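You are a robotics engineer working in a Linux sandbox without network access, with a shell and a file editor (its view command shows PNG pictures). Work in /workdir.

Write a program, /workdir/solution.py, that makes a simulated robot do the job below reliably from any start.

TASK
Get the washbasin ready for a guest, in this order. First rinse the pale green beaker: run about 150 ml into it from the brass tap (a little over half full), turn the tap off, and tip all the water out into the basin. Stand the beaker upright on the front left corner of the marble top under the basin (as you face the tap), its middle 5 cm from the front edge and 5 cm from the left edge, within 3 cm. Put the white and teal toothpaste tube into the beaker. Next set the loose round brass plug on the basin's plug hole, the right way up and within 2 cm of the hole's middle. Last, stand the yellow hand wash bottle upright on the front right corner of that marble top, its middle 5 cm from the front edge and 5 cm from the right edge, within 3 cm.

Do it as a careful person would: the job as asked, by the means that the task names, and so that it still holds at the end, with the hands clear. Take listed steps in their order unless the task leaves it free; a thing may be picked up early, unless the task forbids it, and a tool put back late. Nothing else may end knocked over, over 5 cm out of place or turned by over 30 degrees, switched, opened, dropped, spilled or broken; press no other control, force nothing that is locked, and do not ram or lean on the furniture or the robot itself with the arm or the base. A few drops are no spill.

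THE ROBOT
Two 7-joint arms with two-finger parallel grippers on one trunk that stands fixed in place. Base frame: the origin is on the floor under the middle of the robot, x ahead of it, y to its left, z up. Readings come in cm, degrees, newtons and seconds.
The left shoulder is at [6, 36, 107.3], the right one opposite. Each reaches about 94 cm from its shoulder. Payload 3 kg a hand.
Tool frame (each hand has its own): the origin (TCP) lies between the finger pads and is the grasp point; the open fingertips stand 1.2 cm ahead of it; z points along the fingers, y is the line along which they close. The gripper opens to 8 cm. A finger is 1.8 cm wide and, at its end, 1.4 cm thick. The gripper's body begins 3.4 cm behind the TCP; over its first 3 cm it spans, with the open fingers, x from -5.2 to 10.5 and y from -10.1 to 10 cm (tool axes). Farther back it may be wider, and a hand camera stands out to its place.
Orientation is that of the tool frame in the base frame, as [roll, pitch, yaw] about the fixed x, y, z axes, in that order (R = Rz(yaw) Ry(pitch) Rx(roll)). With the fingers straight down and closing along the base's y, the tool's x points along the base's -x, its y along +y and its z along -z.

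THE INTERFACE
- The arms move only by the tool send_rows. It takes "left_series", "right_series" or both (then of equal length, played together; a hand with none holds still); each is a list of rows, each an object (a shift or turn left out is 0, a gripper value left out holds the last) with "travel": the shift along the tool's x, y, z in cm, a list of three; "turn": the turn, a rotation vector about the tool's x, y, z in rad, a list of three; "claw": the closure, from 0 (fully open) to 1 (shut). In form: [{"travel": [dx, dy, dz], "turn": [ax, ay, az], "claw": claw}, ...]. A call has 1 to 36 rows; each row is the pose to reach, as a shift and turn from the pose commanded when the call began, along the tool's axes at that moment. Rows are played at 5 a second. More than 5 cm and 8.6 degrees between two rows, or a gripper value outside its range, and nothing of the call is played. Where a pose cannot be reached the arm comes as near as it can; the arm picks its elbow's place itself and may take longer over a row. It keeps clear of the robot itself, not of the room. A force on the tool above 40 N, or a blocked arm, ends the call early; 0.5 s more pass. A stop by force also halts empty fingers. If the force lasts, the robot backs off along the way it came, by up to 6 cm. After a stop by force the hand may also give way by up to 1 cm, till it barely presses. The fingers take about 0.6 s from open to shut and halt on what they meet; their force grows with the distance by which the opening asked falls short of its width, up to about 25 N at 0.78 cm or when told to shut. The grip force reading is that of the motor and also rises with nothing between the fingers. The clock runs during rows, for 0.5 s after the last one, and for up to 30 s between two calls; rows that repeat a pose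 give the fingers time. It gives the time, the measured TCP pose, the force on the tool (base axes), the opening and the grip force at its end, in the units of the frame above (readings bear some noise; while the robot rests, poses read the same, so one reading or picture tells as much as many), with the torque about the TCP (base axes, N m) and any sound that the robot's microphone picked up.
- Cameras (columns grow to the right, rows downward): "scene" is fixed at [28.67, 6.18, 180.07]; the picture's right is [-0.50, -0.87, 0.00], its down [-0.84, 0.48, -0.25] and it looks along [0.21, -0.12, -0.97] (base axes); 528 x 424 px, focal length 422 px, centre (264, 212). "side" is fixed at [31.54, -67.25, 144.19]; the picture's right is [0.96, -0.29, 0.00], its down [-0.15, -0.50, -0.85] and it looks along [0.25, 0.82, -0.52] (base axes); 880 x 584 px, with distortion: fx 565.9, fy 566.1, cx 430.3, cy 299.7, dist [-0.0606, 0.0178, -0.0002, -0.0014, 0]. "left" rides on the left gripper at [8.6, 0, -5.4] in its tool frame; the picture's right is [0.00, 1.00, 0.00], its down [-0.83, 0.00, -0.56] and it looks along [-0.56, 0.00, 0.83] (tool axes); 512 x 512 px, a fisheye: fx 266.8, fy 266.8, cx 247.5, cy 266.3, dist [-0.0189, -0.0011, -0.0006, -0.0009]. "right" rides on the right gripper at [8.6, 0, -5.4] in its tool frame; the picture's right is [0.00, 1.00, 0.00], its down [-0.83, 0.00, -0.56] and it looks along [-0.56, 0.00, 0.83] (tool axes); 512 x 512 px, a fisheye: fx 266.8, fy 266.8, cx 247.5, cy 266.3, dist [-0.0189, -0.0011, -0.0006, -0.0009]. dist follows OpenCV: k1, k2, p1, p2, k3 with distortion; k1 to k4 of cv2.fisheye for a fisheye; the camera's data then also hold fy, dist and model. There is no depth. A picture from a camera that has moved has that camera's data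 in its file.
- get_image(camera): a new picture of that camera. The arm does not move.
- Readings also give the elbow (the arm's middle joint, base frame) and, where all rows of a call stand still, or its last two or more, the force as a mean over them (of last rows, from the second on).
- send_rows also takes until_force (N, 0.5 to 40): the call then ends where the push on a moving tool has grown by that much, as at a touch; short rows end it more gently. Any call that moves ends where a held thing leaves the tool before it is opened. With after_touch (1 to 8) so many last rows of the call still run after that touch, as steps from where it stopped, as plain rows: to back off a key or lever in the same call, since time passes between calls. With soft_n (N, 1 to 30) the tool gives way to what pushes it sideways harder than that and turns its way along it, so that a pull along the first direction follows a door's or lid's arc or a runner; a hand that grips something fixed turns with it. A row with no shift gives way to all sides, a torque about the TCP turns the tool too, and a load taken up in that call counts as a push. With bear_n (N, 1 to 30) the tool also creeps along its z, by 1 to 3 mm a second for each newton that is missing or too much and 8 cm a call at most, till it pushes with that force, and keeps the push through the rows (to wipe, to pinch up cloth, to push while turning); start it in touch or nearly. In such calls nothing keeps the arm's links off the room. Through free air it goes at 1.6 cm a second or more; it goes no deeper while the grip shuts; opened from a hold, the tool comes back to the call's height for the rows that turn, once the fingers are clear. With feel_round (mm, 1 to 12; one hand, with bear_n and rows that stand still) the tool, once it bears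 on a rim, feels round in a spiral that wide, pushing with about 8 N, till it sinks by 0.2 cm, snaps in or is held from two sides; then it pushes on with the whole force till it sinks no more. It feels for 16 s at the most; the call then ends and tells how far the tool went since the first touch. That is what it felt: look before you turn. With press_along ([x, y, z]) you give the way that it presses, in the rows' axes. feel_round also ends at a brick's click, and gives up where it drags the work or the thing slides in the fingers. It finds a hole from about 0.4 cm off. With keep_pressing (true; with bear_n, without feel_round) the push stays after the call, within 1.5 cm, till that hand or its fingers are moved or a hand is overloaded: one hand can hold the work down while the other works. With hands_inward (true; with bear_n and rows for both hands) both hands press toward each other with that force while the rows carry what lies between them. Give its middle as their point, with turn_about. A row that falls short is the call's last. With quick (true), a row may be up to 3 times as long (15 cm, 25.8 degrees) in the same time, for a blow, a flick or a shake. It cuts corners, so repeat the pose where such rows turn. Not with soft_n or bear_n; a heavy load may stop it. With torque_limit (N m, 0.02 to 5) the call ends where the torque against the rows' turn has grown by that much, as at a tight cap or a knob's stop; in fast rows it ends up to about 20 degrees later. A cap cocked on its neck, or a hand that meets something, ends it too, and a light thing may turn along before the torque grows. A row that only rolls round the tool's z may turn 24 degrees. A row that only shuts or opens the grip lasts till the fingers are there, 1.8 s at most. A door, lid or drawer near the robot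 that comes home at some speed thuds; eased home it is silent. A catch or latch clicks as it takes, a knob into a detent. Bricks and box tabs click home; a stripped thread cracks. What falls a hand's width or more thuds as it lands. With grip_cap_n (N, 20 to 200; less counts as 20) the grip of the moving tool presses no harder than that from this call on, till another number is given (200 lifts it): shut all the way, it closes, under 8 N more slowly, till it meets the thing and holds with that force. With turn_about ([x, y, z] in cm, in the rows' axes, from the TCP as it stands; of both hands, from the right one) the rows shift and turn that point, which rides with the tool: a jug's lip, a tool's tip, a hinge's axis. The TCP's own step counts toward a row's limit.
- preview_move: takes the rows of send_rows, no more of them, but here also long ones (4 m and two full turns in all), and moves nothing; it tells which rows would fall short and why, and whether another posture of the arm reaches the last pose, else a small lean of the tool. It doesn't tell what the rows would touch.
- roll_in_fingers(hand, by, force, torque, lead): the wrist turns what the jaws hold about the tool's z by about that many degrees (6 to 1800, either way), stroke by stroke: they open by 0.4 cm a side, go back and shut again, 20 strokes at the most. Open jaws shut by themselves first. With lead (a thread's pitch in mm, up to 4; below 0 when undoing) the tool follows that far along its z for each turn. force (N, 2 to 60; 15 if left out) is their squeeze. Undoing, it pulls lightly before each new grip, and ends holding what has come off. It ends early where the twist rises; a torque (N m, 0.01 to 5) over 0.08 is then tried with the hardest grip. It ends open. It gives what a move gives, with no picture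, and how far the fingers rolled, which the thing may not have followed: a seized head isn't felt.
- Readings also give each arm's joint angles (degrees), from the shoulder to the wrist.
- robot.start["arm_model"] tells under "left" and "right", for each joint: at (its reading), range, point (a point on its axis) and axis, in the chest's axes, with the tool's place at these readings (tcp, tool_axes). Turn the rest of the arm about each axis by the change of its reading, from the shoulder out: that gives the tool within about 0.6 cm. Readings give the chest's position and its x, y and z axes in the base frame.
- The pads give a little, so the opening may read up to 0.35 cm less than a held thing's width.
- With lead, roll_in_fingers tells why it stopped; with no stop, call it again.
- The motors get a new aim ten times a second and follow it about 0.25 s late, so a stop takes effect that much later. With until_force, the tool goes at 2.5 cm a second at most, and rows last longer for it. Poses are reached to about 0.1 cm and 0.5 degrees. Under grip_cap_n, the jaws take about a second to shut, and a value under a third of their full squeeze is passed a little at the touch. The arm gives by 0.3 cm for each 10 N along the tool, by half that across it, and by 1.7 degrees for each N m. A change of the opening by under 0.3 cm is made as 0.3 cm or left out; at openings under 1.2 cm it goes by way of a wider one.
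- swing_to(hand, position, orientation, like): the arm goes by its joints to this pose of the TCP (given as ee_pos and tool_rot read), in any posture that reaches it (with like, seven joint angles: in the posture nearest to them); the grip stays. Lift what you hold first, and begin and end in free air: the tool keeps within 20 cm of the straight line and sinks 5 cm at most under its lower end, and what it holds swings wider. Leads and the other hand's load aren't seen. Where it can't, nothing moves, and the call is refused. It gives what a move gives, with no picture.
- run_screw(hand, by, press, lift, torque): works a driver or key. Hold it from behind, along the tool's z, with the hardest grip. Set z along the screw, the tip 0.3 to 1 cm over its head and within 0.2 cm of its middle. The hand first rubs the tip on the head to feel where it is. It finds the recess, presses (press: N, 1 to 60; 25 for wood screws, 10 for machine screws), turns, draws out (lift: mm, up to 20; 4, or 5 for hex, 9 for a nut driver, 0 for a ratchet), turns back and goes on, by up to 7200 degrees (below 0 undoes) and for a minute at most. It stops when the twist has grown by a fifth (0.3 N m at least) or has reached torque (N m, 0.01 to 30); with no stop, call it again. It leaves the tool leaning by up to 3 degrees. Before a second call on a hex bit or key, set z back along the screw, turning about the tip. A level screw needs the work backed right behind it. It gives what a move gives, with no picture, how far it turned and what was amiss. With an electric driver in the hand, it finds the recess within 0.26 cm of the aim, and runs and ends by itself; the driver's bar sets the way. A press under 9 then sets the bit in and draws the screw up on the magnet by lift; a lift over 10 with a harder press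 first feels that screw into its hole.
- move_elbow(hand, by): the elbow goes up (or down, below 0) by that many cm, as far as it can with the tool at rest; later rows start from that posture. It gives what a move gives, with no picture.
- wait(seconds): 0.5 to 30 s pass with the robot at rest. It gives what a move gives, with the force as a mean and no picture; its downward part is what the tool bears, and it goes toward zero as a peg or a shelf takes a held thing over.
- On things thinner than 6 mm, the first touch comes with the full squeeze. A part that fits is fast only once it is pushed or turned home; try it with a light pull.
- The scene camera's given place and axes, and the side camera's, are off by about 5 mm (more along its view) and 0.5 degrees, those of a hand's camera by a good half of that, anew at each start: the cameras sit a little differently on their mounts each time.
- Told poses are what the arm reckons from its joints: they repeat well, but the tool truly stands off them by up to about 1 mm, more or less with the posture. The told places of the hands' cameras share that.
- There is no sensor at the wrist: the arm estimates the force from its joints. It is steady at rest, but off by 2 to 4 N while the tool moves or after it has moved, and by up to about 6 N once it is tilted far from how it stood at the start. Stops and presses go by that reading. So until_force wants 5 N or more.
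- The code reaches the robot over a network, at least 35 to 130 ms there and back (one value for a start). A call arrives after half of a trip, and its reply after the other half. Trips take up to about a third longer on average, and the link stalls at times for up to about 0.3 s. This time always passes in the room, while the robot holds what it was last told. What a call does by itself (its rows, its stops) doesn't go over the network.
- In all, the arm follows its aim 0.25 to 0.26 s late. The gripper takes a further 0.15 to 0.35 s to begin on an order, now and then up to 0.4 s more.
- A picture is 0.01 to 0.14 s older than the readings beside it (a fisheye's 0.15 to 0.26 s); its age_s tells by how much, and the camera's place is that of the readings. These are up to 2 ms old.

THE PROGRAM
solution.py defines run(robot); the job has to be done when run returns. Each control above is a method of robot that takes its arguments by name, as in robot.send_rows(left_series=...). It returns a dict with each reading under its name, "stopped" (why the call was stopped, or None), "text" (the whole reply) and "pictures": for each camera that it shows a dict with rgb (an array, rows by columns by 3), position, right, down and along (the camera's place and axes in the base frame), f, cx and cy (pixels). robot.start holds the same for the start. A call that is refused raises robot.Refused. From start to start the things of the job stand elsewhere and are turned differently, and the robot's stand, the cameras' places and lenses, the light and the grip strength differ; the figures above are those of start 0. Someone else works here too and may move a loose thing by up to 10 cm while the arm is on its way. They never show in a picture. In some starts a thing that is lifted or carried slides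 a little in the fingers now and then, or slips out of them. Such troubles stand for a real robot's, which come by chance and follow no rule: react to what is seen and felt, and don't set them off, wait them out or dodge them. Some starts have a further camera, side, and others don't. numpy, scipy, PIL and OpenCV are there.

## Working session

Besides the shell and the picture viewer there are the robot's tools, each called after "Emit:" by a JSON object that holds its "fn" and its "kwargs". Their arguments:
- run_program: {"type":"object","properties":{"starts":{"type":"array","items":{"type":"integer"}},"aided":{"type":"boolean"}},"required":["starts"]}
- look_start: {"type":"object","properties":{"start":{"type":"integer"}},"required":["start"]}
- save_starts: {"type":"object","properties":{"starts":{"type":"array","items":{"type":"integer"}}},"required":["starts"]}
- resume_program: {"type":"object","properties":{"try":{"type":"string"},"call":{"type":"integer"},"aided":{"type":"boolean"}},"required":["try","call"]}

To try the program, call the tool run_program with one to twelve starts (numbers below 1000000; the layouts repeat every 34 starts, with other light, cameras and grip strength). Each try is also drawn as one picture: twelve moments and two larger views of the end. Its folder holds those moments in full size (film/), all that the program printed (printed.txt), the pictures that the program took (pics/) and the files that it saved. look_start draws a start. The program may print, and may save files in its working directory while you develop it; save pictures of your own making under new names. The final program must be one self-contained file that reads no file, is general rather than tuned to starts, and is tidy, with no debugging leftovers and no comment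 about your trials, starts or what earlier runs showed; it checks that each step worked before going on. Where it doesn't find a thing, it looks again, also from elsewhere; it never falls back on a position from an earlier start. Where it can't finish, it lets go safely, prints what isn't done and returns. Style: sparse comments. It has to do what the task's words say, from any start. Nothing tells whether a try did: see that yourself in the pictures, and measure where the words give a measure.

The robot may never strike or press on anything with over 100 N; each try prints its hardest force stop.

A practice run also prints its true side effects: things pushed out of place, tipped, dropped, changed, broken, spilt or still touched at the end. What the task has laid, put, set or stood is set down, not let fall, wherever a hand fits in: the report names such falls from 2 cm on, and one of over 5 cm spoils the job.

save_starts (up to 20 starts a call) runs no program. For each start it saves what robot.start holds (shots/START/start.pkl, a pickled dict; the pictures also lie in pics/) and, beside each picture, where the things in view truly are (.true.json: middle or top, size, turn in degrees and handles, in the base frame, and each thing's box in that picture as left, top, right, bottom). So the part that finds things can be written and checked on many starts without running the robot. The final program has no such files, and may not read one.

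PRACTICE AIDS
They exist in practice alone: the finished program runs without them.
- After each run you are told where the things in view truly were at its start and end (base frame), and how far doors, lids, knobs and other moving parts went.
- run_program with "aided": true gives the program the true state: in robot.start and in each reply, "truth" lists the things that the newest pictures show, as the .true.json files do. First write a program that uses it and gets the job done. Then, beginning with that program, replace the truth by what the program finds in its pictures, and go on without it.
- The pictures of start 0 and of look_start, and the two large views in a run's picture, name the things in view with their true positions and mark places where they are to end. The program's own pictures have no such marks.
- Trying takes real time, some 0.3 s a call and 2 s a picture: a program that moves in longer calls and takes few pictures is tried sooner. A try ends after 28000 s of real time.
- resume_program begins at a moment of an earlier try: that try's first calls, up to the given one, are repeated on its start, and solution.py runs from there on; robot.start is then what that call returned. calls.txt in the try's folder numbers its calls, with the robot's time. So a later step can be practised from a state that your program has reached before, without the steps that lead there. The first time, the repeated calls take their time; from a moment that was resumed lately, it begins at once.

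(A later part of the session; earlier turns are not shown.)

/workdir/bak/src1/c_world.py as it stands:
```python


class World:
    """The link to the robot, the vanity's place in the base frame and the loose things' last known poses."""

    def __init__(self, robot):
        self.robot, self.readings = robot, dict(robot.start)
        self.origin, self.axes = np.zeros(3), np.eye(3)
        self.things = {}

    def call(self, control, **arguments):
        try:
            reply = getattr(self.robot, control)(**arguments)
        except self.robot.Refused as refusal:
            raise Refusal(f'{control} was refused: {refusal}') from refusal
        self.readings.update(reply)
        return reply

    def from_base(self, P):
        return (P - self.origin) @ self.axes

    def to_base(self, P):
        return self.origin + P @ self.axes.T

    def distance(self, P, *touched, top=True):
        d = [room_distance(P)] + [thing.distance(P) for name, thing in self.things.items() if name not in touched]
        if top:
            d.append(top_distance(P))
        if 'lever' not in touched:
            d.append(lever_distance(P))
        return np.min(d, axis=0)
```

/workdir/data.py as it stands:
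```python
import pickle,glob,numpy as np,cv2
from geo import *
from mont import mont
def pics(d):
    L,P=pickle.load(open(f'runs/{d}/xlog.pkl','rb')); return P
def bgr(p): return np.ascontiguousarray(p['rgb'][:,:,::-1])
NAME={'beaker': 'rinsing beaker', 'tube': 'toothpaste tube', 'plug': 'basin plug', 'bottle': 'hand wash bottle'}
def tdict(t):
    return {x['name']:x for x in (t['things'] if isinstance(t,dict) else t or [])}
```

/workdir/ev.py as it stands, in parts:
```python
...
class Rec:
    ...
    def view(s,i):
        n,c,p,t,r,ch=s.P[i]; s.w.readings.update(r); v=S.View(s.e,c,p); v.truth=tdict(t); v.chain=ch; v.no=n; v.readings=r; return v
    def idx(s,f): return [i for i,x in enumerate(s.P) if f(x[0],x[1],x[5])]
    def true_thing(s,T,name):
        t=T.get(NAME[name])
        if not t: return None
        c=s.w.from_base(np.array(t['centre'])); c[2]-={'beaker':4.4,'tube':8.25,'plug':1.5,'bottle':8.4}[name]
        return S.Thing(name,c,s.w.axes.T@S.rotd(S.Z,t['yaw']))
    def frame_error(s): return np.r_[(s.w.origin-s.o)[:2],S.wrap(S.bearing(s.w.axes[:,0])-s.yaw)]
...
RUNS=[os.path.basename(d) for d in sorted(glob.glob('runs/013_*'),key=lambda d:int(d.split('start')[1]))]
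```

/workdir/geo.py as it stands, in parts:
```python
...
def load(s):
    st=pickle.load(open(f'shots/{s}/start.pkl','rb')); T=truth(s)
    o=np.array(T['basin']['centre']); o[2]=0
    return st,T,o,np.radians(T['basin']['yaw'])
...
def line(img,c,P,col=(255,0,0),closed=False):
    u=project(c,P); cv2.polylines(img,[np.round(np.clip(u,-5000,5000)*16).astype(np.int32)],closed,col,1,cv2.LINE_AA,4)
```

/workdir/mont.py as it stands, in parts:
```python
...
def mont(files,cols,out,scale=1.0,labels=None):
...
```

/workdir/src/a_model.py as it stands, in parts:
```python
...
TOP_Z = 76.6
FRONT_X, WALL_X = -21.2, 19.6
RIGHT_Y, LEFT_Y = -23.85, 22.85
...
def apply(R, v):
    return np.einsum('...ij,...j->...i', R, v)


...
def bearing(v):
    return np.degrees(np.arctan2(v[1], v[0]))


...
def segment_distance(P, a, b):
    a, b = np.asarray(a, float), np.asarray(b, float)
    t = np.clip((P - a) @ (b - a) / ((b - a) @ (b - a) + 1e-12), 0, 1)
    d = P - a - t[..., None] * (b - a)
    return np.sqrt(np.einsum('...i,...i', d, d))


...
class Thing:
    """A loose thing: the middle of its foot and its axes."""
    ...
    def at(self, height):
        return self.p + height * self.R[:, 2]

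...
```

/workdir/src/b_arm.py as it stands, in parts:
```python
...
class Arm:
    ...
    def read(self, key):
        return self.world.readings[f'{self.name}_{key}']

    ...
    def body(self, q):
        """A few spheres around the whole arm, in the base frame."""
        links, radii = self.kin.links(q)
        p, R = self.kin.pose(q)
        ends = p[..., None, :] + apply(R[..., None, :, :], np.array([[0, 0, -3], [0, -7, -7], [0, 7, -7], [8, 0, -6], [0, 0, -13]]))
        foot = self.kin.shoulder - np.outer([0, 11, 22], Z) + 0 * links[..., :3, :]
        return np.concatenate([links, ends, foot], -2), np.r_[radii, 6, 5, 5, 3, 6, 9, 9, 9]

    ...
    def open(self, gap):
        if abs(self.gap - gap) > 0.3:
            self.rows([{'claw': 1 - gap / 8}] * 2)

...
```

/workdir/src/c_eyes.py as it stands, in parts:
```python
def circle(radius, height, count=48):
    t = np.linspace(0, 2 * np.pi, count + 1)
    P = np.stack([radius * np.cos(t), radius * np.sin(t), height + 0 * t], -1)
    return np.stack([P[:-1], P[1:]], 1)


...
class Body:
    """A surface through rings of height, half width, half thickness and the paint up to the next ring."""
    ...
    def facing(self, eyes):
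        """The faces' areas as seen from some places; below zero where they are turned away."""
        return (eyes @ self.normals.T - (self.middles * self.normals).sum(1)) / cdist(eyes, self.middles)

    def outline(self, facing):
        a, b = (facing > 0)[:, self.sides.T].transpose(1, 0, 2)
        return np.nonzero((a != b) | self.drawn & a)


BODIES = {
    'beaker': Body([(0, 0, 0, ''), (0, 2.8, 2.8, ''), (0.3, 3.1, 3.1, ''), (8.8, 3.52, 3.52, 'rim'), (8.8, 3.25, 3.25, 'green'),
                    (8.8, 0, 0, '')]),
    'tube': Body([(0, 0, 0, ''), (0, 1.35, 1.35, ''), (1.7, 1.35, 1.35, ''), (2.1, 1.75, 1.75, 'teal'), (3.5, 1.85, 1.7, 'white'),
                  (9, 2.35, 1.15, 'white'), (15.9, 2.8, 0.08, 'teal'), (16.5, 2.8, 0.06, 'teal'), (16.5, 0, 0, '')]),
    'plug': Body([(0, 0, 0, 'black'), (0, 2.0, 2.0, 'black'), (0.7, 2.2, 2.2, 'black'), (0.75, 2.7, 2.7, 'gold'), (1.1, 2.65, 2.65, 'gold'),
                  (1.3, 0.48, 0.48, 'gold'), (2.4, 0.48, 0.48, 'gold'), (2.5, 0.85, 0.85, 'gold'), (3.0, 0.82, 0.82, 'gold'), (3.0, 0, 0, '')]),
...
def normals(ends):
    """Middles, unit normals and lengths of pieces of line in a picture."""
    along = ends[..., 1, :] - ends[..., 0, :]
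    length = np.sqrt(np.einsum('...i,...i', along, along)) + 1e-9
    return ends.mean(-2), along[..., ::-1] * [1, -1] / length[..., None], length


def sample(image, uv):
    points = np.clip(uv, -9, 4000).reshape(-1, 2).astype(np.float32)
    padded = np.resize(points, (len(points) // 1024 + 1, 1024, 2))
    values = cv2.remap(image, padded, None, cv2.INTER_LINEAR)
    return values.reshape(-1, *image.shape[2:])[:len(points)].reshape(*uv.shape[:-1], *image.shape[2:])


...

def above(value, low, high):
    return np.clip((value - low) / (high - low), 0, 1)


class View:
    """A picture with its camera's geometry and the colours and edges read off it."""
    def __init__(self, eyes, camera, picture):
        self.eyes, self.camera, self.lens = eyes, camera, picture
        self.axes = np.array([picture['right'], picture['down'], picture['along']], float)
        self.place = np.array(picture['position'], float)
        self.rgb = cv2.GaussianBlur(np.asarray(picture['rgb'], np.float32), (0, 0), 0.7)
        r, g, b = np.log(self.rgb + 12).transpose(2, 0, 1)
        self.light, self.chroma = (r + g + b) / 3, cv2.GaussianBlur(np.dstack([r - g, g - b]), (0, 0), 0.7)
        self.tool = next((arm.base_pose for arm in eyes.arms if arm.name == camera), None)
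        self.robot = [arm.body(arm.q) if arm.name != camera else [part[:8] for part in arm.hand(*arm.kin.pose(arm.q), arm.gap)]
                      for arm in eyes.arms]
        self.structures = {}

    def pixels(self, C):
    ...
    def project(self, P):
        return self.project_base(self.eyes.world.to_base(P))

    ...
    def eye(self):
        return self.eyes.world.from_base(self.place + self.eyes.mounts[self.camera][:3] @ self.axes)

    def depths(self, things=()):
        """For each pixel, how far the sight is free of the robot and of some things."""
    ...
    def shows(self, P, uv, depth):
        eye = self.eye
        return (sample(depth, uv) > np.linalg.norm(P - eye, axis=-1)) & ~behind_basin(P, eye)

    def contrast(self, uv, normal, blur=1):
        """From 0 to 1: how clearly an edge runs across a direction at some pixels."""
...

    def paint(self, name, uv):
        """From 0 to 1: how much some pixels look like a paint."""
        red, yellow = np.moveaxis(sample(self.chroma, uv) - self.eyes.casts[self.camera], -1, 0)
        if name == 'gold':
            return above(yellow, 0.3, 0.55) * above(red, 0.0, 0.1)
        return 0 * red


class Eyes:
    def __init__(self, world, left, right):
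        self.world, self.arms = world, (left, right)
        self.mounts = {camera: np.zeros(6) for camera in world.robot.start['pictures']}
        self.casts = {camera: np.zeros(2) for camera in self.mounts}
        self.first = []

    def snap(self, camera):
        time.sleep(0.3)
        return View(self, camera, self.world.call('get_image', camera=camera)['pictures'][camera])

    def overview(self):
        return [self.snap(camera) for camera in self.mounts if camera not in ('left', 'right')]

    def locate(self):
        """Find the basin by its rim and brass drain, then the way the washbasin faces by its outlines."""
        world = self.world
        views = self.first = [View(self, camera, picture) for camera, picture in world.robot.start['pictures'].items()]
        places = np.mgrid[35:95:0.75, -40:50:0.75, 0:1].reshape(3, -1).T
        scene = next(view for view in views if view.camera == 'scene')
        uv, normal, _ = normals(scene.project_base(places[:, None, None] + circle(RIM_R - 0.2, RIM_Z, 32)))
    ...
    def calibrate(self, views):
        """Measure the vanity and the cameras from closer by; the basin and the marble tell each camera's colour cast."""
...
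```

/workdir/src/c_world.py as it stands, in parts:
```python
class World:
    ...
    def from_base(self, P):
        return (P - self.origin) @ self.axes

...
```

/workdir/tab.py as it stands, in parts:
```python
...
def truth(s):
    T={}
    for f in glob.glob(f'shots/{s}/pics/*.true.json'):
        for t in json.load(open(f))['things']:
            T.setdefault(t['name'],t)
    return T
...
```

```bash
cd /workdir && cat >> ev.py <<'EOF'
def calibrated(d,fresh=False):
    r=Rec(d); fn='/tmp/cal_%s.pkl'%d
    if fresh or not os.path.exists(fn):
        r.e.locate(); r.quality=r.e.calibrate([r.view(i) for i in r.idx(lambda n,c,ch:'survey' in ch and n>0)])
        pickle.dump((r.w.origin,r.w.axes,r.e.mounts,r.e.casts),open(fn,'wb'))
    r.w.origin,r.w.axes,r.e.mounts,r.e.casts=pickle.load(open(fn,'rb'))
    return r
EOF
cat > t13.py <<'EOF'
from ev import *
D={}
for d in RUNS:
    r=calibrated(d,True); print(r.n,'%.2f'%r.quality,r.frame_error(),{k:v.round(2).tolist() for k,v in r.e.casts.items()})
    for i in r.idx(lambda n,c,ch:'survey' in ch or 'confirm' in ch):
        v=r.view(i); T={n:r.true_thing(v.truth,n) for n in NAME}; T={n:t for n,t in T.items() if t and v.truth[NAME[n]]['tilt']<2}
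        med=np.median(v.light[v.depths()>0])
        for n,t in T.items():
            b=S.BODIES[n]; f=b.facing(((v.eye-t.p)@t.R)[None])[0]; P=t.p+b.middles@t.R.T; uv=v.project(P)
            ok=(f>.3*np.linalg.norm(b.normals,axis=1))&v.shows(P,uv,v.depths([x for m,x in T.items() if m!=n]))
            c=np.c_[S.sample(v.chroma,uv)-r.e.casts[v.camera],S.sample(v.light,uv)-med]
            for p in set(b.paints):
                k=ok&(b.paints==p)
                if n=='tube' and p=='teal':
                    D.setdefault((n,'crimp'),[]).append(c[k&(b.middles[:,2]>10)]); k&=b.middles[:,2]<10
                D.setdefault((n,str(p)),[]).append(c[k])
        k=v.depths()>0; c=np.c_[v.chroma[k]-r.e.casts[v.camera],v.light[k]-med]; D.setdefault(('all',''),[]).append(c[::400])
out=[]
for k,c in sorted(D.items()):
    c=np.concatenate(c); print(k,len(c),np.percentile(c,[10,50,90],axis=0).T.round(2).tolist())
    H=np.histogram2d(-c[:,1],c[:,0],bins=(120,100),range=((-1.6,.4),(-.8,.8)))[0]; im=cv2.applyColorMap((np.log1p(H)/np.log1p(H.max())*255).astype(np.uint8),cv2.COLORMAP_INFERNO)
    im=cv2.resize(im,None,fx=3,fy=3,interpolation=0)
    for x in np.arange(-.8,.8,.2): cv2.line(im,(int((x+.8)/1.6*300),0),(int((x+.8)/1.6*300),360),(90,90,90) if abs(x)>.01 else (0,255,0),1)
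    for y in np.arange(-.4,1.6,.2): cv2.line(im,(0,int((1.6-y)/2*360)),(300,int((1.6-y)/2*360)),(90,90,90) if abs(y)>.01 else (0,255,0),1)
    out.append(im)
mont(out,5,'v/a.png',1,[' '.join(k) for k in sorted(D)])
EOF
python3 t13.py
```

```text
4 0.85 [0.1  0.06 0.03] {'scene': [-0.08, -0.06], 'right': [0.02, -0.02], 'left': [-0.0, -0.01], 'side': [-0.02, -0.04]}
5 0.82 [0.05 0.12 0.12] {'scene': [-0.01, -0.02], 'right': [0.01, 0.02], 'left': [0.03, 0.03], 'side': [0.05, 0.04]}
7 0.88 [0.08 0.07 0.12] {'scene': [0.01, 0.02], 'right': [-0.0, 0.01], 'left': [0.03, 0.02], 'side': [0.02, 0.04]}
9 0.84 [ 0.06 -0.07  0.04] {'scene': [0.09, 0.09], 'right': [0.13, 0.1], 'left': [0.12, 0.12], 'side': [0.06, 0.06]}
16 0.81 [-0.02  0.09  0.25] {'scene': [0.02, 0.04], 'right': [0.0, 0.04], 'left': [0.05, 0.07], 'side': [0.03, 0.05]}
18 0.85 [-0.02 -0.06  0.15] {'scene': [0.03, 0.06], 'right': [0.03, 0.06], 'left': [0.09, 0.09], 'side': [0.03, 0.06]}
23 0.87 [ 0.09 -0.04  0.09] {'scene': [0.01, 0.08], 'right': [0.0, 0.08], 'left': [0.0, 0.05], 'side': [-0.02, 0.05]}
24 0.84 [-0.01 -0.15  0.  ] {'scene': [0.06, 0.06], 'right': [0.05, 0.07], 'left': [0.02, 0.05], 'side': [0.05, 0.07]}
25 0.85 [0.06 0.1  0.25] {'scene': [0.04, 0.03], 'right': [0.04, 0.07], 'left': [0.02, 0.03], 'side': [0.02, 0.04]}
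28 0.82 [0.08 0.13 0.2 ] {'scene': [0.03, 0.04], 'right': [0.01, 0.02], 'left': [0.04, 0.06], 'side': [0.04, 0.03]}
31 0.84 [-0.08 -0.03  0.15] {'scene': [0.12, 0.13], 'right': [0.05, 0.09], 'left': [-0.03, 0.02], 'side': [0.01, 0.04]}
33 0.87 [0.1  0.19 0.03] {'scene': [0.18, 0.1], 'right': [0.05, 0.07], 'left': [-0.01, 0.0], 'side': [0.03, 0.04]}
('all', '') 108660 [[-0.01, 0.03, 0.1], [-0.01, 0.02, 0.13], [-0.51, -0.0, 0.37]]
('beaker', '') 3091 [[-0.04, -0.02, 0.01], [0.02, 0.06, 0.1], [-0.53, -0.22, 0.04]]
('beaker', 'green') 8425 [[-0.09, -0.07, -0.02], [0.03, 0.09, 0.11], [-0.9, -0.47, -0.06]]
('beaker', 'rim') 2176 [[-0.07, -0.05, -0.02], [0.04, 0.07, 0.09], [-0.32, -0.01, 0.24]]
('bottle', '') 1589 [[0.03, 0.08, 0.11], [0.02, 0.2, 0.3], [-0.41, -0.14, 0.16]]
('bottle', 'black') 4617 [[0.0, 0.03, 0.05], [-0.0, 0.02, 0.06], [-1.19, -0.97, -0.6]]
('bottle', 'yellow') 10365 [[0.05, 0.08, 0.1], [0.12, 0.26, 0.32], [-0.25, -0.01, 0.18]]
('plug', 'black') 353 [[0.05, 0.14, 0.2], [0.07, 0.38, 0.57], [-1.5, -0.48, -0.12]]
('plug', 'gold') 11798 [[0.08, 0.2, 0.26], [0.3, 0.58, 0.71], [-0.56, -0.24, 0.24]]
('tube', '') 1129 [[-0.06, -0.01, 0.01], [-0.01, 0.02, 0.06], [-0.35, -0.03, 0.21]]
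('tube', 'crimp') 4617 [[-0.23, -0.02, 0.04], [-0.02, 0.02, 0.08], [-0.47, -0.13, 0.2]]
('tube', 'teal') 475 [[-0.57, -0.3, -0.03], [-0.04, -0.0, 0.08], [-0.62, -0.37, -0.06]]
('tube', 'white') 5956 [[-0.07, -0.0, 0.02], [-0.02, 0.02, 0.05], [-0.11, 0.26, 0.44]]
```

View /workdir/v/a.png

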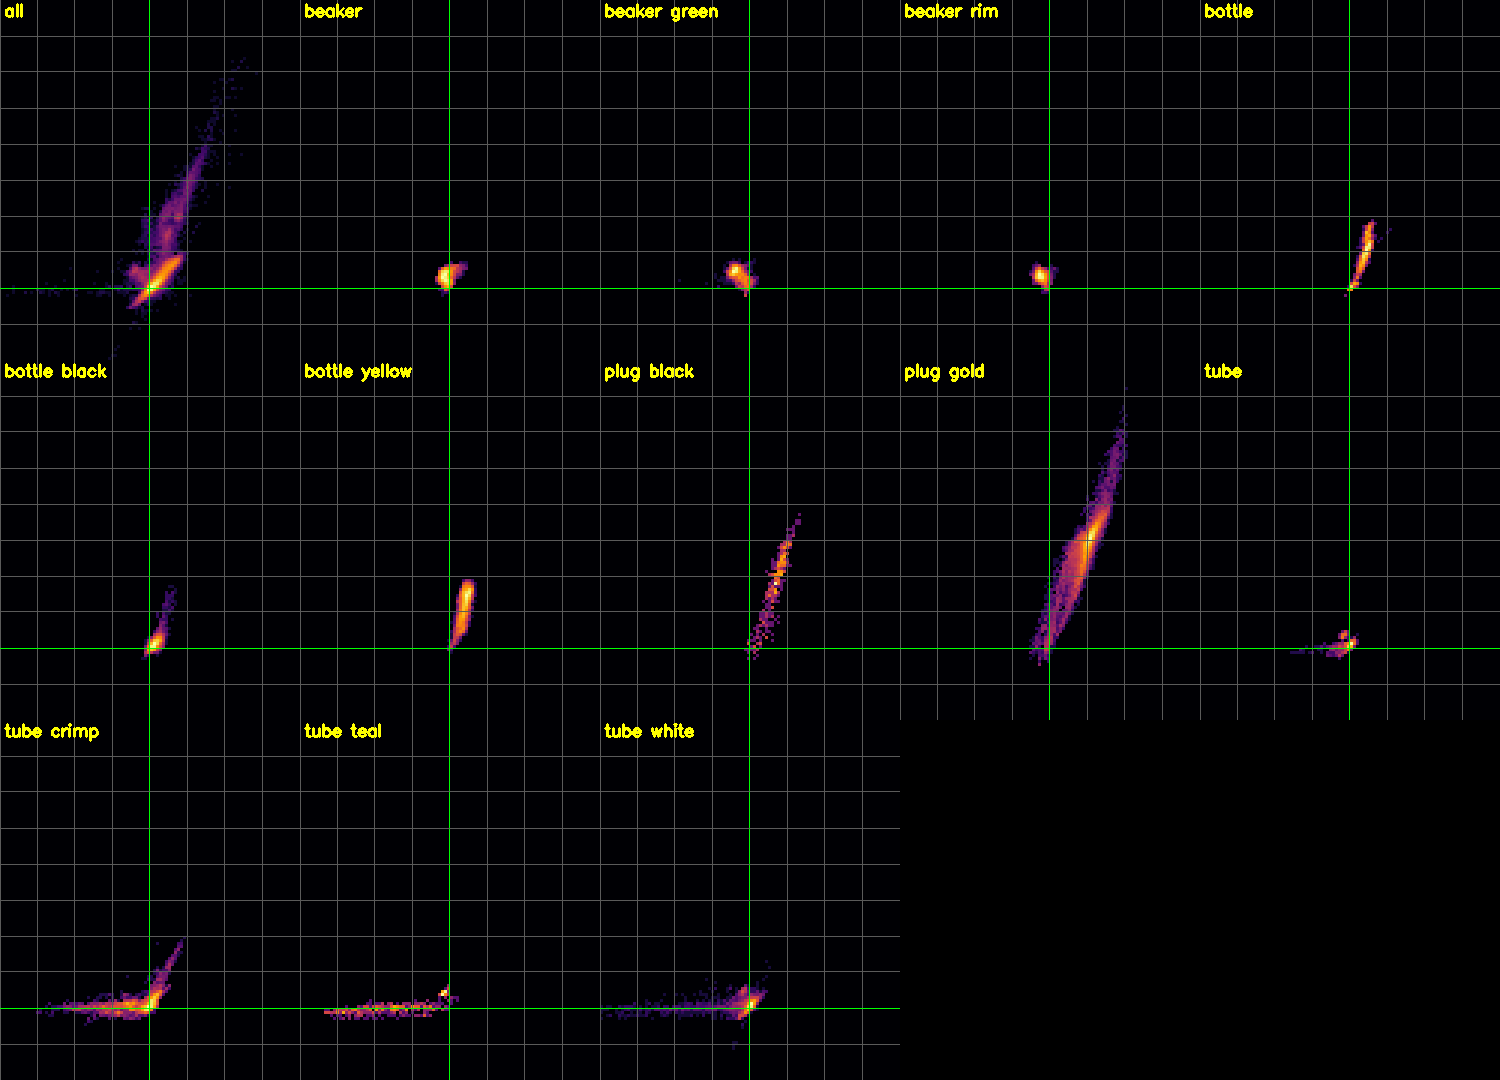

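```bash
cd /workdir && python3 - <<'EOF'
s=open('src/c_eyes.py').read()
s=s.replace("""def above(value, low, high):
    return np.clip((value - low) / (high - low), 0, 1)


""","")
s=s.replace("""BODIES = {
    'beaker': Body([(0, 0, 0, ''), (0, 2.8, 2.8, ''), (0.3, 3.1, 3.1, ''), (8.8, 3.52, 3.52, 'rim'), (8.8, 3.25, 3.25, 'green'),
""","""# Each paint's weight and its ranges of redness, greenness and brightness (logarithms of ratios).
PAINTS = {
    'gold': (1.0, (0.07, 9), (0.2, 9), (-9, 9)),
    'yellow': (0.7, (0.02, 0.14), (0.08, 0.32), (-0.6, 9)),
    'green': (0.7, (-0.17, 0.0), (0.07, 0.3), (-9, 9)),
    'teal': (0.7, (-9, -0.12), (0.08, 9), (-9, 9)),
    'white': (0.3, (-0.1, 0.06), (-0.07, 0.08), (0, 9)),
    'black': (0.5, (-9, 9), (-0.2, 0.12), (-9, -0.55)),
}
BODIES = {
    'beaker': Body([(0, 0, 0, ''), (0, 2.8, 2.8, ''), (0.3, 3.1, 3.1, ''), (8.8, 3.52, 3.52, 'rim'), (8.8, 3.25, 3.25, 'green'),
""")
s=s.replace("Body([(0, 0, 0, 'black'), (0, 2.0, 2.0, 'black'), (0.7, 2.2, 2.2, 'black'),","Body([(0, 0, 0, ''), (0, 2.0, 2.0, ''), (0.7, 2.2, 2.2, ''),")
a=s.index("    def paint(self, name, uv):"); b=s.index("class Eyes:")
s=s[:a]+'''    def paint(self, name, uv):
        """From 0 to 1: how much some pixels look like a paint."""
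        red, yellow = np.moveaxis(sample(self.chroma, uv) - self.eyes.casts[self.camera], -1, 0)
        tones = red, yellow - red, sample(self.light, uv) - self.usual_light
        return np.min([np.clip(0.5 + np.minimum(tone - low, high - tone) / blur, 0, 1)
                       for tone, (low, high), blur in zip(tones, PAINTS[name][1:], (0.05, 0.07, 0.4))], axis=0)

    def likeness(self, body, p, R, depth, step):
        """For poses of a body that are a step apart: the evidence for each, and the share of it that shows."""
        facing = body.facing(apply(R.transpose(0, 2, 1), self.eye - p))
        blur = 2 ** int(np.clip(np.log2(step * self.lens['f'] / np.linalg.norm(self.eye - p.mean(0))), 0, 3))
        pose, edge = body.outline(facing)
        ends = p[pose, None] + body.edges[edge] @ R[pose].transpose(0, 2, 1)
        uv, normal, length = normals(self.project(ends))
        parts = [(1.0, pose, length, self.shows(ends.mean(1), uv, depth), self.contrast(uv, normal, blur))]
        for paint in set(body.paints) & set(PAINTS):
            pose, face = np.nonzero((facing > 0) & (body.paints == paint))
            P = p[pose] + apply(R[pose], body.middles[face])
            uv = self.project(P)
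            parts.append((PAINTS[paint][0], pose, facing[pose, face], self.shows(P, uv, depth), self.paint(paint, uv)))
        totals = 0
        for weight, pose, size, shown, match in parts:
            whole, seen, agreed = (np.bincount(pose, size * a, len(p)) for a in (1, shown, shown * (match - 0.25)))
            totals = totals + weight * np.array([agreed, seen]) / (whole + 1e-9)
        return totals / sum(part[0] for part in parts)


'''+s[b:]
s=s.replace("        self.structures = {}\n","        self.usual_light = np.median(self.light[40:-100, 100:-100])\n        self.structures = {}\n")
s+='''
    def fit(self, views, guess, pivot, starts, freedom, stiffness=0.0):
        """The likeliest of a thing's poses, which are shifts and turns of a guess about a height on its axis.

        Returns the thing, how well the part that shows agrees with the pictures, and how much shows.
        """
        others = [thing for name, thing in self.world.things.items() if name != guess.name]
        depths, rng, x = [view.depths(others) for view in views], np.random.default_rng(0), starts
        for step in (0.8, 0.6, 0.45, 0.3, 0.2, 0.14, 0.1, 0.07, 0.05, 0.03):
            R = Rotation.from_rotvec(x[:, 3:]).as_matrix() @ guess.R
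            p = guess.at(pivot) + x[:, :3] - pivot * R[:, :, 2]
            evidence, seen = sum(view.likeness(BODIES[guess.name], p, R, depth, step) for view, depth in zip(views, depths))
            best = np.argsort(stiffness * ((x @ np.linalg.pinv(freedom)) ** 2).sum(1) - evidence)[:12]
            x = np.vstack([x[best], np.repeat(x[best], 10, 0) + step * rng.normal(size=(120, len(freedom))) @ freedom])
        return Thing(guess.name, p[best[0]], R[best[0]]), evidence[best[0]] / (seen[best[0]] + 1e-9), seen[best[0]]

    def on_top(self, views, name):
        """The likeliest upright pose of a thing anywhere on the marble top."""
        guess = Thing(name, TOP_Z * Z)
        x = np.mgrid[FRONT_X:WALL_X:0.9, RIGHT_Y:LEFT_Y:0.9, 0:1, 0:1, 0:1, 0:1].reshape(6, -1).T
        x = x[np.hypot(x[:, 0], x[:, 1]) > (17 if name == 'plug' else 16.5 + guess.radius / 2)]
        freedom = np.eye(6)[[0, 1, 5] if name == 'tube' else [0, 1]]
        x[:, 5] = np.random.default_rng(0).uniform(-1.6, 1.6, len(x)) * (name == 'tube')
        return self.fit(views, guess, 0, x, freedom)
'''
open('src/c_eyes.py','w').write(s)
EOF
cat > t14.py <<'EOF'
from ev import *
def err(t,u):
    return np.r_[(t.p-u.p)[:2],(S.bearing(t.R[:,0])-S.bearing(u.R[:,0])+90)%180-90 if t.name=='tube' else 0]
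for d in RUNS:
    r=calibrated(d); V=[r.view(i) for i in r.idx(lambda n,c,ch:'survey' in ch and n>0)]
    line='%2d '%r.n; t0=time.time()
    for n in ('beaker','bottle','tube','plug'):
        t,q,seen=r.e.on_top(V,n); r.w.things[n]=t
        line+='| %s %5.2f %5.2f %3.0f q%.2f s%.1f '%(n[:3],*err(t,r.true_thing(r.T0,n)),q,seen)
    print(line,'%.1fs'%(time.time()-t0))
EOF
python3 t14.py
```

```text
 4 | bea  0.10  0.00   0 q0.41 s3.3 | bot  0.11  0.06   0 q0.33 s3.7 | tub  0.10  0.06  -1 q0.25 s4.4 | plu  0.01  0.06   0 q0.36 s2.4  5.9s
 5 | bea  0.03  0.03   0 q0.43 s4.3 | bot  0.06  0.06   0 q0.36 s3.4 | tub  0.05  0.08   1 q0.32 s4.4 | plu  0.03  0.12   0 q0.36 s3.8  6.0s
 7 | bea -0.08  0.03   0 q0.36 s3.2 | bot  0.12 -0.07   0 q0.38 s2.8 | tub  0.17  0.03  -1 q0.21 s3.4 | plu -0.04 -0.13   0 q0.26 s1.6  6.2s
 9 | bea  0.13 -0.20   0 q0.43 s3.7 | bot  0.07 -0.10   0 q0.43 s3.4 | tub  0.10 -0.10   2 q0.35 s3.4 | plu -0.02 -0.13   0 q0.35 s2.7  5.9s
16 | bea -0.14  0.09   0 q0.31 s3.6 | bot  0.12  0.04   0 q0.41 s3.8 | tub  0.17  0.04   1 q0.21 s4.4 | plu -0.05 -0.12   0 q0.27 s2.6  5.9s
18 | bea -0.07 -0.12   0 q0.40 s3.0 | bot -0.04  0.05   0 q0.42 s3.8 | tub -0.01  0.01  -1 q0.20 s3.4 | plu  0.06  0.02   0 q0.25 s3.0  6.2s
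23 | bea  0.05 -0.03   0 q0.37 s3.7 | bot  0.04 -0.07   0 q0.43 s3.5 | tub  0.08 -0.00   1 q0.29 s4.6 | plu  0.01 -0.09   0 q0.32 s3.9  6.1s
24 | bea -0.01 -0.15   0 q0.42 s4.0 | bot -0.09 -0.03   0 q0.41 s3.5 | tub  0.01 -0.23   0 q0.23 s3.7 | plu -0.24 -0.10   0 q0.46 s1.9  6.0s
25 | bea  0.09  0.10   0 q0.41 s3.4 | bot  0.11  0.02   0 q0.40 s3.3 | tub  0.15  0.12  -1 q0.30 s3.8 | plu  0.07  0.07   0 q0.42 s3.9  6.0s
28 | bea  0.19  0.04   0 q0.38 s3.8 | bot  0.16 -0.02   0 q0.34 s3.6 | tub  0.23 -0.06   3 q0.18 s4.4 | plu  0.22  0.01   0 q0.40 s2.4  5.9s
31 | bea -0.10 -0.09   0 q0.42 s3.5 | bot -0.00 -0.02   0 q0.40 s3.7 | tub  0.09 -0.07   1 q0.27 s4.4 | plu  0.04 -0.08   0 q0.22 s3.6  6.0s
33 | bea  0.13  0.12   0 q0.37 s3.6 | bot  0.04 -0.06   0 q0.40 s3.5 | tub  0.09  0.12  -1 q0.34 s4.3 | plu  0.04 -0.02   0 q0.39 s3.0  5.8s
```

```bash
cd /workdir && cat > t15.py <<'EOF'
from ev import *
def err(t,u):
    return np.r_[(t.p-u.p)[:2],(S.bearing(t.R[:,0])-S.bearing(u.R[:,0])+90)%180-90 if t.name=='tube' else 0]
ORDER=['beaker','tube','plug','bottle']
def target(r,v):
    # the thing nearest to the tool
    T={n:r.true_thing(v.truth,n) for n in NAME}; T={n:t for n,t in T.items() if t}
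    p=r.w.from_base(v.tool[0]); R=r.w.axes.T@v.tool[1]
    return min(T,key=lambda n:S.segment_distance(T[n].at(T[n].height*.85),p,p+11*R[:,2])),T
def masked(V,t):
    for v in V:
        v.depths=lambda things,v=v:np.where(S.View.depths(v,[t])<S.View.depths(v,[]),0,S.View.depths(v,things)).astype(np.float32)
def unmask(V):
    for v in V: del v.depths
if __name__=='__main__':
  res={n:[] for n in NAME}; fal={n:[] for n in NAME}
  for d in RUNS[int(sys.argv[1])::2]:
    r=calibrated(d)
    for i in r.idx(lambda n,c,ch:'confirm' in ch):
        v=r.view(i); n,T=target(r,v); u=T[n]
        if abs(u.p[2]-S.TOP_Z)>.2 or v.truth[NAME[n]]['tilt']>2 or np.linalg.norm(u.p-S.BEAKER_GOAL)<3 and n=='tube': continue
        r.w.things.clear(); r.w.things.update(T)
        t,q,seen=r.e.on_top([v],n); e=err(t,u)
        masked([v],u); f,fq,fs=r.e.on_top([v],n); unmask([v])
        res[n].append(np.r_[np.linalg.norm(e[:2]),abs(e[2]),q,seen,q*seen,fq,fs,fq*fs])
        if np.linalg.norm(e[:2])>.35 or abs(e[2])>8 or q*seen<fq*fs+.08: print(r.n,i,n,v.chain[2],e,'q%.2f s%.2f | false q%.2f s%.2f'%(q,seen,fq,fs),f.p)
    V=[r.view(i) for i in r.idx(lambda n,c,ch:'survey' in ch and n>0)]
    T={n:r.true_thing(r.T0,n) for n in NAME}; r.w.things.update(T)
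    for n in NAME:
        masked(V,T[n]); f,fq,fs=r.e.on_top(V,n); unmask(V); fal[n].append((fq,fs,fq*fs))
  for n in NAME: print(n,len(res[n]),'err yaw q seen ev | fq fs fev\n',np.percentile(res[n],[0,50,100],axis=0),'\n survey false max',np.max(fal[n],0))
EOF
(python3 t15.py 0 > /tmp/a0 2>&1 & python3 t15.py 1 > /tmp/a1 2>&1; wait); cat /tmp/a0 /tmp/a1
```

```text
7 18 tube pick [33.93 25.07 27.69] q0.61 s0.07 | false q0.41 s0.13 [16.85  7.22 76.6 ]
16 9 beaker pick [-0.51  0.15  0.  ] q0.49 s1.00 | false q0.33 s0.36 [-12.54 -25.9   76.6 ]
16 10 beaker pick [-0.33  0.12  0.  ] q0.50 s1.00 | false q0.32 s0.37 [-10.96 -26.36  76.6 ]
16 11 beaker pick [-0.54  0.25  0.  ] q0.49 s1.00 | false q0.31 s0.36 [-12.47 -26.17  76.6 ]
16 12 beaker pick [-0.49  0.16  0.  ] q0.49 s1.00 | false q0.30 s0.37 [-10.93 -26.41  76.6 ]
23 18 tube pick [ 6.65 31.54 26.82] q0.22 s0.34 | false q0.22 s0.34 [-9.87 12.2  76.6 ]
23 19 tube pick [23.81 36.11 47.4 ] q0.69 s0.07 | false q0.63 s0.08 [ 6.63 17.04 76.6 ]
25 9 beaker pick [-0.39  0.56  0.  ] q0.43 s1.00 | false q0.35 s0.17 [-10.37  18.41  76.6 ]
25 13 beaker set_down [-0.21  0.39  0.  ] q0.44 s1.00 | false q0.33 s0.17 [-16.91  14.37  76.6 ]
25 14 beaker pick [-0.78  0.08  0.  ] q0.47 s1.00 | false q0.33 s0.29 [-14.61  14.09  76.6 ]
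25 15 beaker pick [39.17  8.38  0.  ] q0.10 s0.59 | false q0.39 s0.10 [-14.58 -25.18  76.6 ]
beaker 22 err yaw q seen ev | fq fs fev
 [[ 0.03  0.    0.1   0.59  0.06  0.14  0.07  0.02]
 [ 0.26  0.    0.49  1.    0.49  0.32  0.12  0.04]
 [40.06  0.    0.52  1.    0.52  0.5   0.37  0.12]] 
 survey false max [0.33 0.36 0.08]
tube 10 err yaw q seen ev | fq fs fev
 [[ 0.07  0.    0.15  0.07  0.04  0.22  0.08  0.05]
 [ 0.15  1.03  0.25  1.    0.22  0.45  0.12  0.05]
 [43.25 47.4   0.69  1.    0.3   0.7   0.34  0.08]] 
 survey false max [0.26 3.15 0.07]
plug 16 err yaw q seen ev | fq fs fev
 [[0.02 0.   0.35 1.   0.35 0.1  0.22 0.04]
 [0.07 0.   0.46 1.   0.46 0.15 0.65 0.1 ]
 [0.25 0.   0.48 1.   0.48 0.24 0.89 0.19]] 
 survey false max [0.41 0.44 0.09]
bottle 15 err yaw q seen ev | fq fs fev
 [[0.   0.   0.36 0.6  0.25 0.   0.   0.  ]
 [0.09 0.   0.43 1.   0.4  0.19 0.07 0.02]
 [0.21 0.   0.49 1.   0.49 0.47 0.94 0.15]] 
 survey false max [0.3  0.19 0.06]
5 18 tube pick [-0.21  0.04 13.76] q0.17 s1.00 | false q0.10 s0.40 [ -1.86 -19.53  76.6 ]
5 19 tube pick [ -5.6   24.46 -58.89] q0.13 s0.10 | false q0.13 s0.10 [-22.09   4.97  76.6 ]
5 24 plug pick [-0.05 -0.47  0.  ] q0.43 s1.00 | false q0.11 s0.60 [ 12.35 -19.53  76.6 ]
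9 19 tube pick [ -5.13  22.98 -73.59] q0.13 s0.07 | false q0.13 s0.07 [-21.61   3.67  76.6 ]
24 9 beaker pick [ 0.27 -0.27  0.  ] q0.49 s1.00 | false q0.37 s0.24 [-6.48 18.97 76.6 ]
24 10 beaker pick [ 0.45 -0.92  0.  ] q0.33 s1.00 | false q0.43 s0.11 [19.85 -1.03 76.6 ]
24 23 tube pick [34.25 25.67  9.04] q0.69 s0.08 | false q0.69 s0.08 [16.99  6.75 76.6 ]
24 24 tube pick [10.54 35.14 36.2 ] q0.50 s0.10 | false q0.36 s0.14 [-7.43 13.33 76.6 ]
28 18 tube pick [33.24 26.98 36.17] q0.48 s0.11 | false q0.53 s0.10 [16.87  7.1  76.6 ]
33 18 tube pick [ 7.31 31.73 11.01] q0.19 s0.32 | false q0.25 s0.26 [-10.2   11.31  76.6 ]
beaker 21 err yaw q seen ev | fq fs fev
 [[0.04 0.   0.33 0.67 0.33 0.09 0.06 0.01]
 [0.17 0.   0.49 1.   0.49 0.31 0.11 0.03]
 [1.03 0.   0.54 1.   0.54 0.44 0.24 0.09]] 
 survey false max [0.27 0.5  0.12]
tube 12 err yaw q seen ev | fq fs fev
 [[ 0.08  0.55  0.13  0.07  0.01  0.08  0.07  0.01]
 [11.89 10.02  0.24  0.66  0.12  0.34  0.11  0.05]
 [42.81 73.59  0.69  1.    0.28  0.69  0.4   0.07]] 
 survey false max [0.19 3.1  0.11]
plug 12 err yaw q seen ev | fq fs fev
 [[0.05 0.   0.38 1.   0.38 0.09 0.2  0.03]
 [0.18 0.   0.43 1.   0.43 0.13 0.64 0.08]
 [0.47 0.   0.49 1.   0.49 0.21 0.82 0.13]] 
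 survey false max [0.43 0.25 0.11]
bottle 18 err yaw q seen ev | fq fs fev
 [[0.06 0.   0.32 0.54 0.26 0.   0.   0.  ]
 [0.12 0.   0.43 1.   0.41 0.18 0.11 0.02]
 [0.35 0.   0.48 1.   0.48 0.55 0.76 0.17]] 
 survey false max [0.3  0.21 0.03]
```

```bash
cd /workdir && cat >> ev.py <<'EOF'
def outline(v,t):
    b=S.BODIES[t.name]; return t.p+b.edges[b.outline(b.facing(((v.eye-t.p)@t.R)[None]))[1]]@t.R.T
def crop(v,things,size=400,cols=((0,255,0),(0,0,255),(255,0,0)),label='',pad=12):
    "zoom on the first thing; green = first, red = second"
    uv=v.project(outline(v,things[0]).reshape(-1,3)); c=(uv.min(0)+uv.max(0))/2; half=(uv.max(0)-uv.min(0)).max()/2+pad; k=size/2/half
    M=np.array([[k,0,size/2-k*c[0]],[0,k,size/2-k*c[1]]]); im=cv2.warpAffine(bgr(v.lens),M,(size,size),flags=cv2.INTER_CUBIC)
    for t,col in zip(things,cols):
        for u in v.project(outline(v,t).mean(1)): 
            u=M[:,:2]@u+M[:,2]
            if np.abs(u).max()<3000: cv2.circle(im,tuple(int(x) for x in u*16),24,col,-1,cv2.LINE_AA,4)
    cv2.putText(im,label,(4,size-6),0,.5,(0,255,255),1); return im
EOF
cat > t16.py <<'EOF'
from t15 import *
out=[]
for n,ii in ((16,(9,10)),(25,(9,14,15)),(24,(9,10,23)),(5,(18,19,24)),(23,(18,))):
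    r=calibrated('013_start%d'%n); print(n,{k:(m*[1,1,1,57,57,57]).round(2).tolist() for k,m in r.e.mounts.items() if k in('left','right')})
    for i in ii:
        v=r.view(i); m,T=target(r,v); r.w.things.clear(); r.w.things.update(T); u=T[m]
        fr=np.eye(6)[[0,1,5]]
        t,q,s=r.e.fit([v],u,0,np.random.default_rng(0).normal(size=(200,3))*[1,1,.3]@fr,fr)
        print(n,i,v.camera,m,err(t,u),'%.2f'%q,v.lens.get('age_s'),v.truth[NAME[m]]['tilt'])
        out.append(crop(v,[u,t],label='%d/%d %s'%(n,i,v.camera)))
mont(out,4,'v/a.png')
EOF
python3 t16.py
```

```text
16 {'right': [-0.08, 0.3, -0.07, -0.13, 0.24, 0.21], 'left': [-0.15, 0.13, 0.06, 0.09, 0.17, -0.05]}
16 9 left beaker [-0.57  0.19  0.  ] 0.50 0.241 0
16 10 left beaker [-0.38  0.16  0.  ] 0.50 0.226 0
25 {'right': [-0.05, 0.12, 0.46, 0.1, 0.21, -0.18], 'left': [0.23, 0.1, 0.23, 0.02, 0.26, -0.34]}
25 9 left beaker [ 0.21 -0.3   0.  ] 0.44 0.235 0
25 14 right beaker [-0.81  0.1   0.  ] 0.48 0.163 0
25 15 right beaker [-0.21 -0.05  0.  ] 0.27 0.162 0
24 {'right': [-0.03, 0.02, 0.01, -0.04, -0.13, -0.24], 'left': [0.11, 0.09, 0.33, 0.02, -0.22, 0.05]}
24 9 left beaker [ 0.28 -0.27  0.  ] 0.49 0.249 1
24 10 left beaker [ 0.44 -0.82  0.  ] 0.34 0.234 1
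24 23 right tube [ 0.08 -0.06  0.63] 0.24 0.2 0
5 {'right': [-0.43, 0.07, -0.51, -0.32, 0.29, -0.07], 'left': [-0.13, 0.12, -0.21, -0.06, 0.16, 0.08]}
5 18 right tube [-0.22  0.05  0.53] 0.25 0.198 0
5 19 right tube [-0.09  0.01  1.42] 0.28 0.219 0
5 24 right plug [-0.04 -0.36  0.  ] 0.43 0.217 0
23 {'right': [0.0, 0.29, 0.21, -0.2, -0.05, 0.08], 'left': [-0.21, -0.12, 0.27, 0.01, 0.14, -0.39]}
23 18 right tube [0.22 0.05 0.28] 0.10 0.234 0
```

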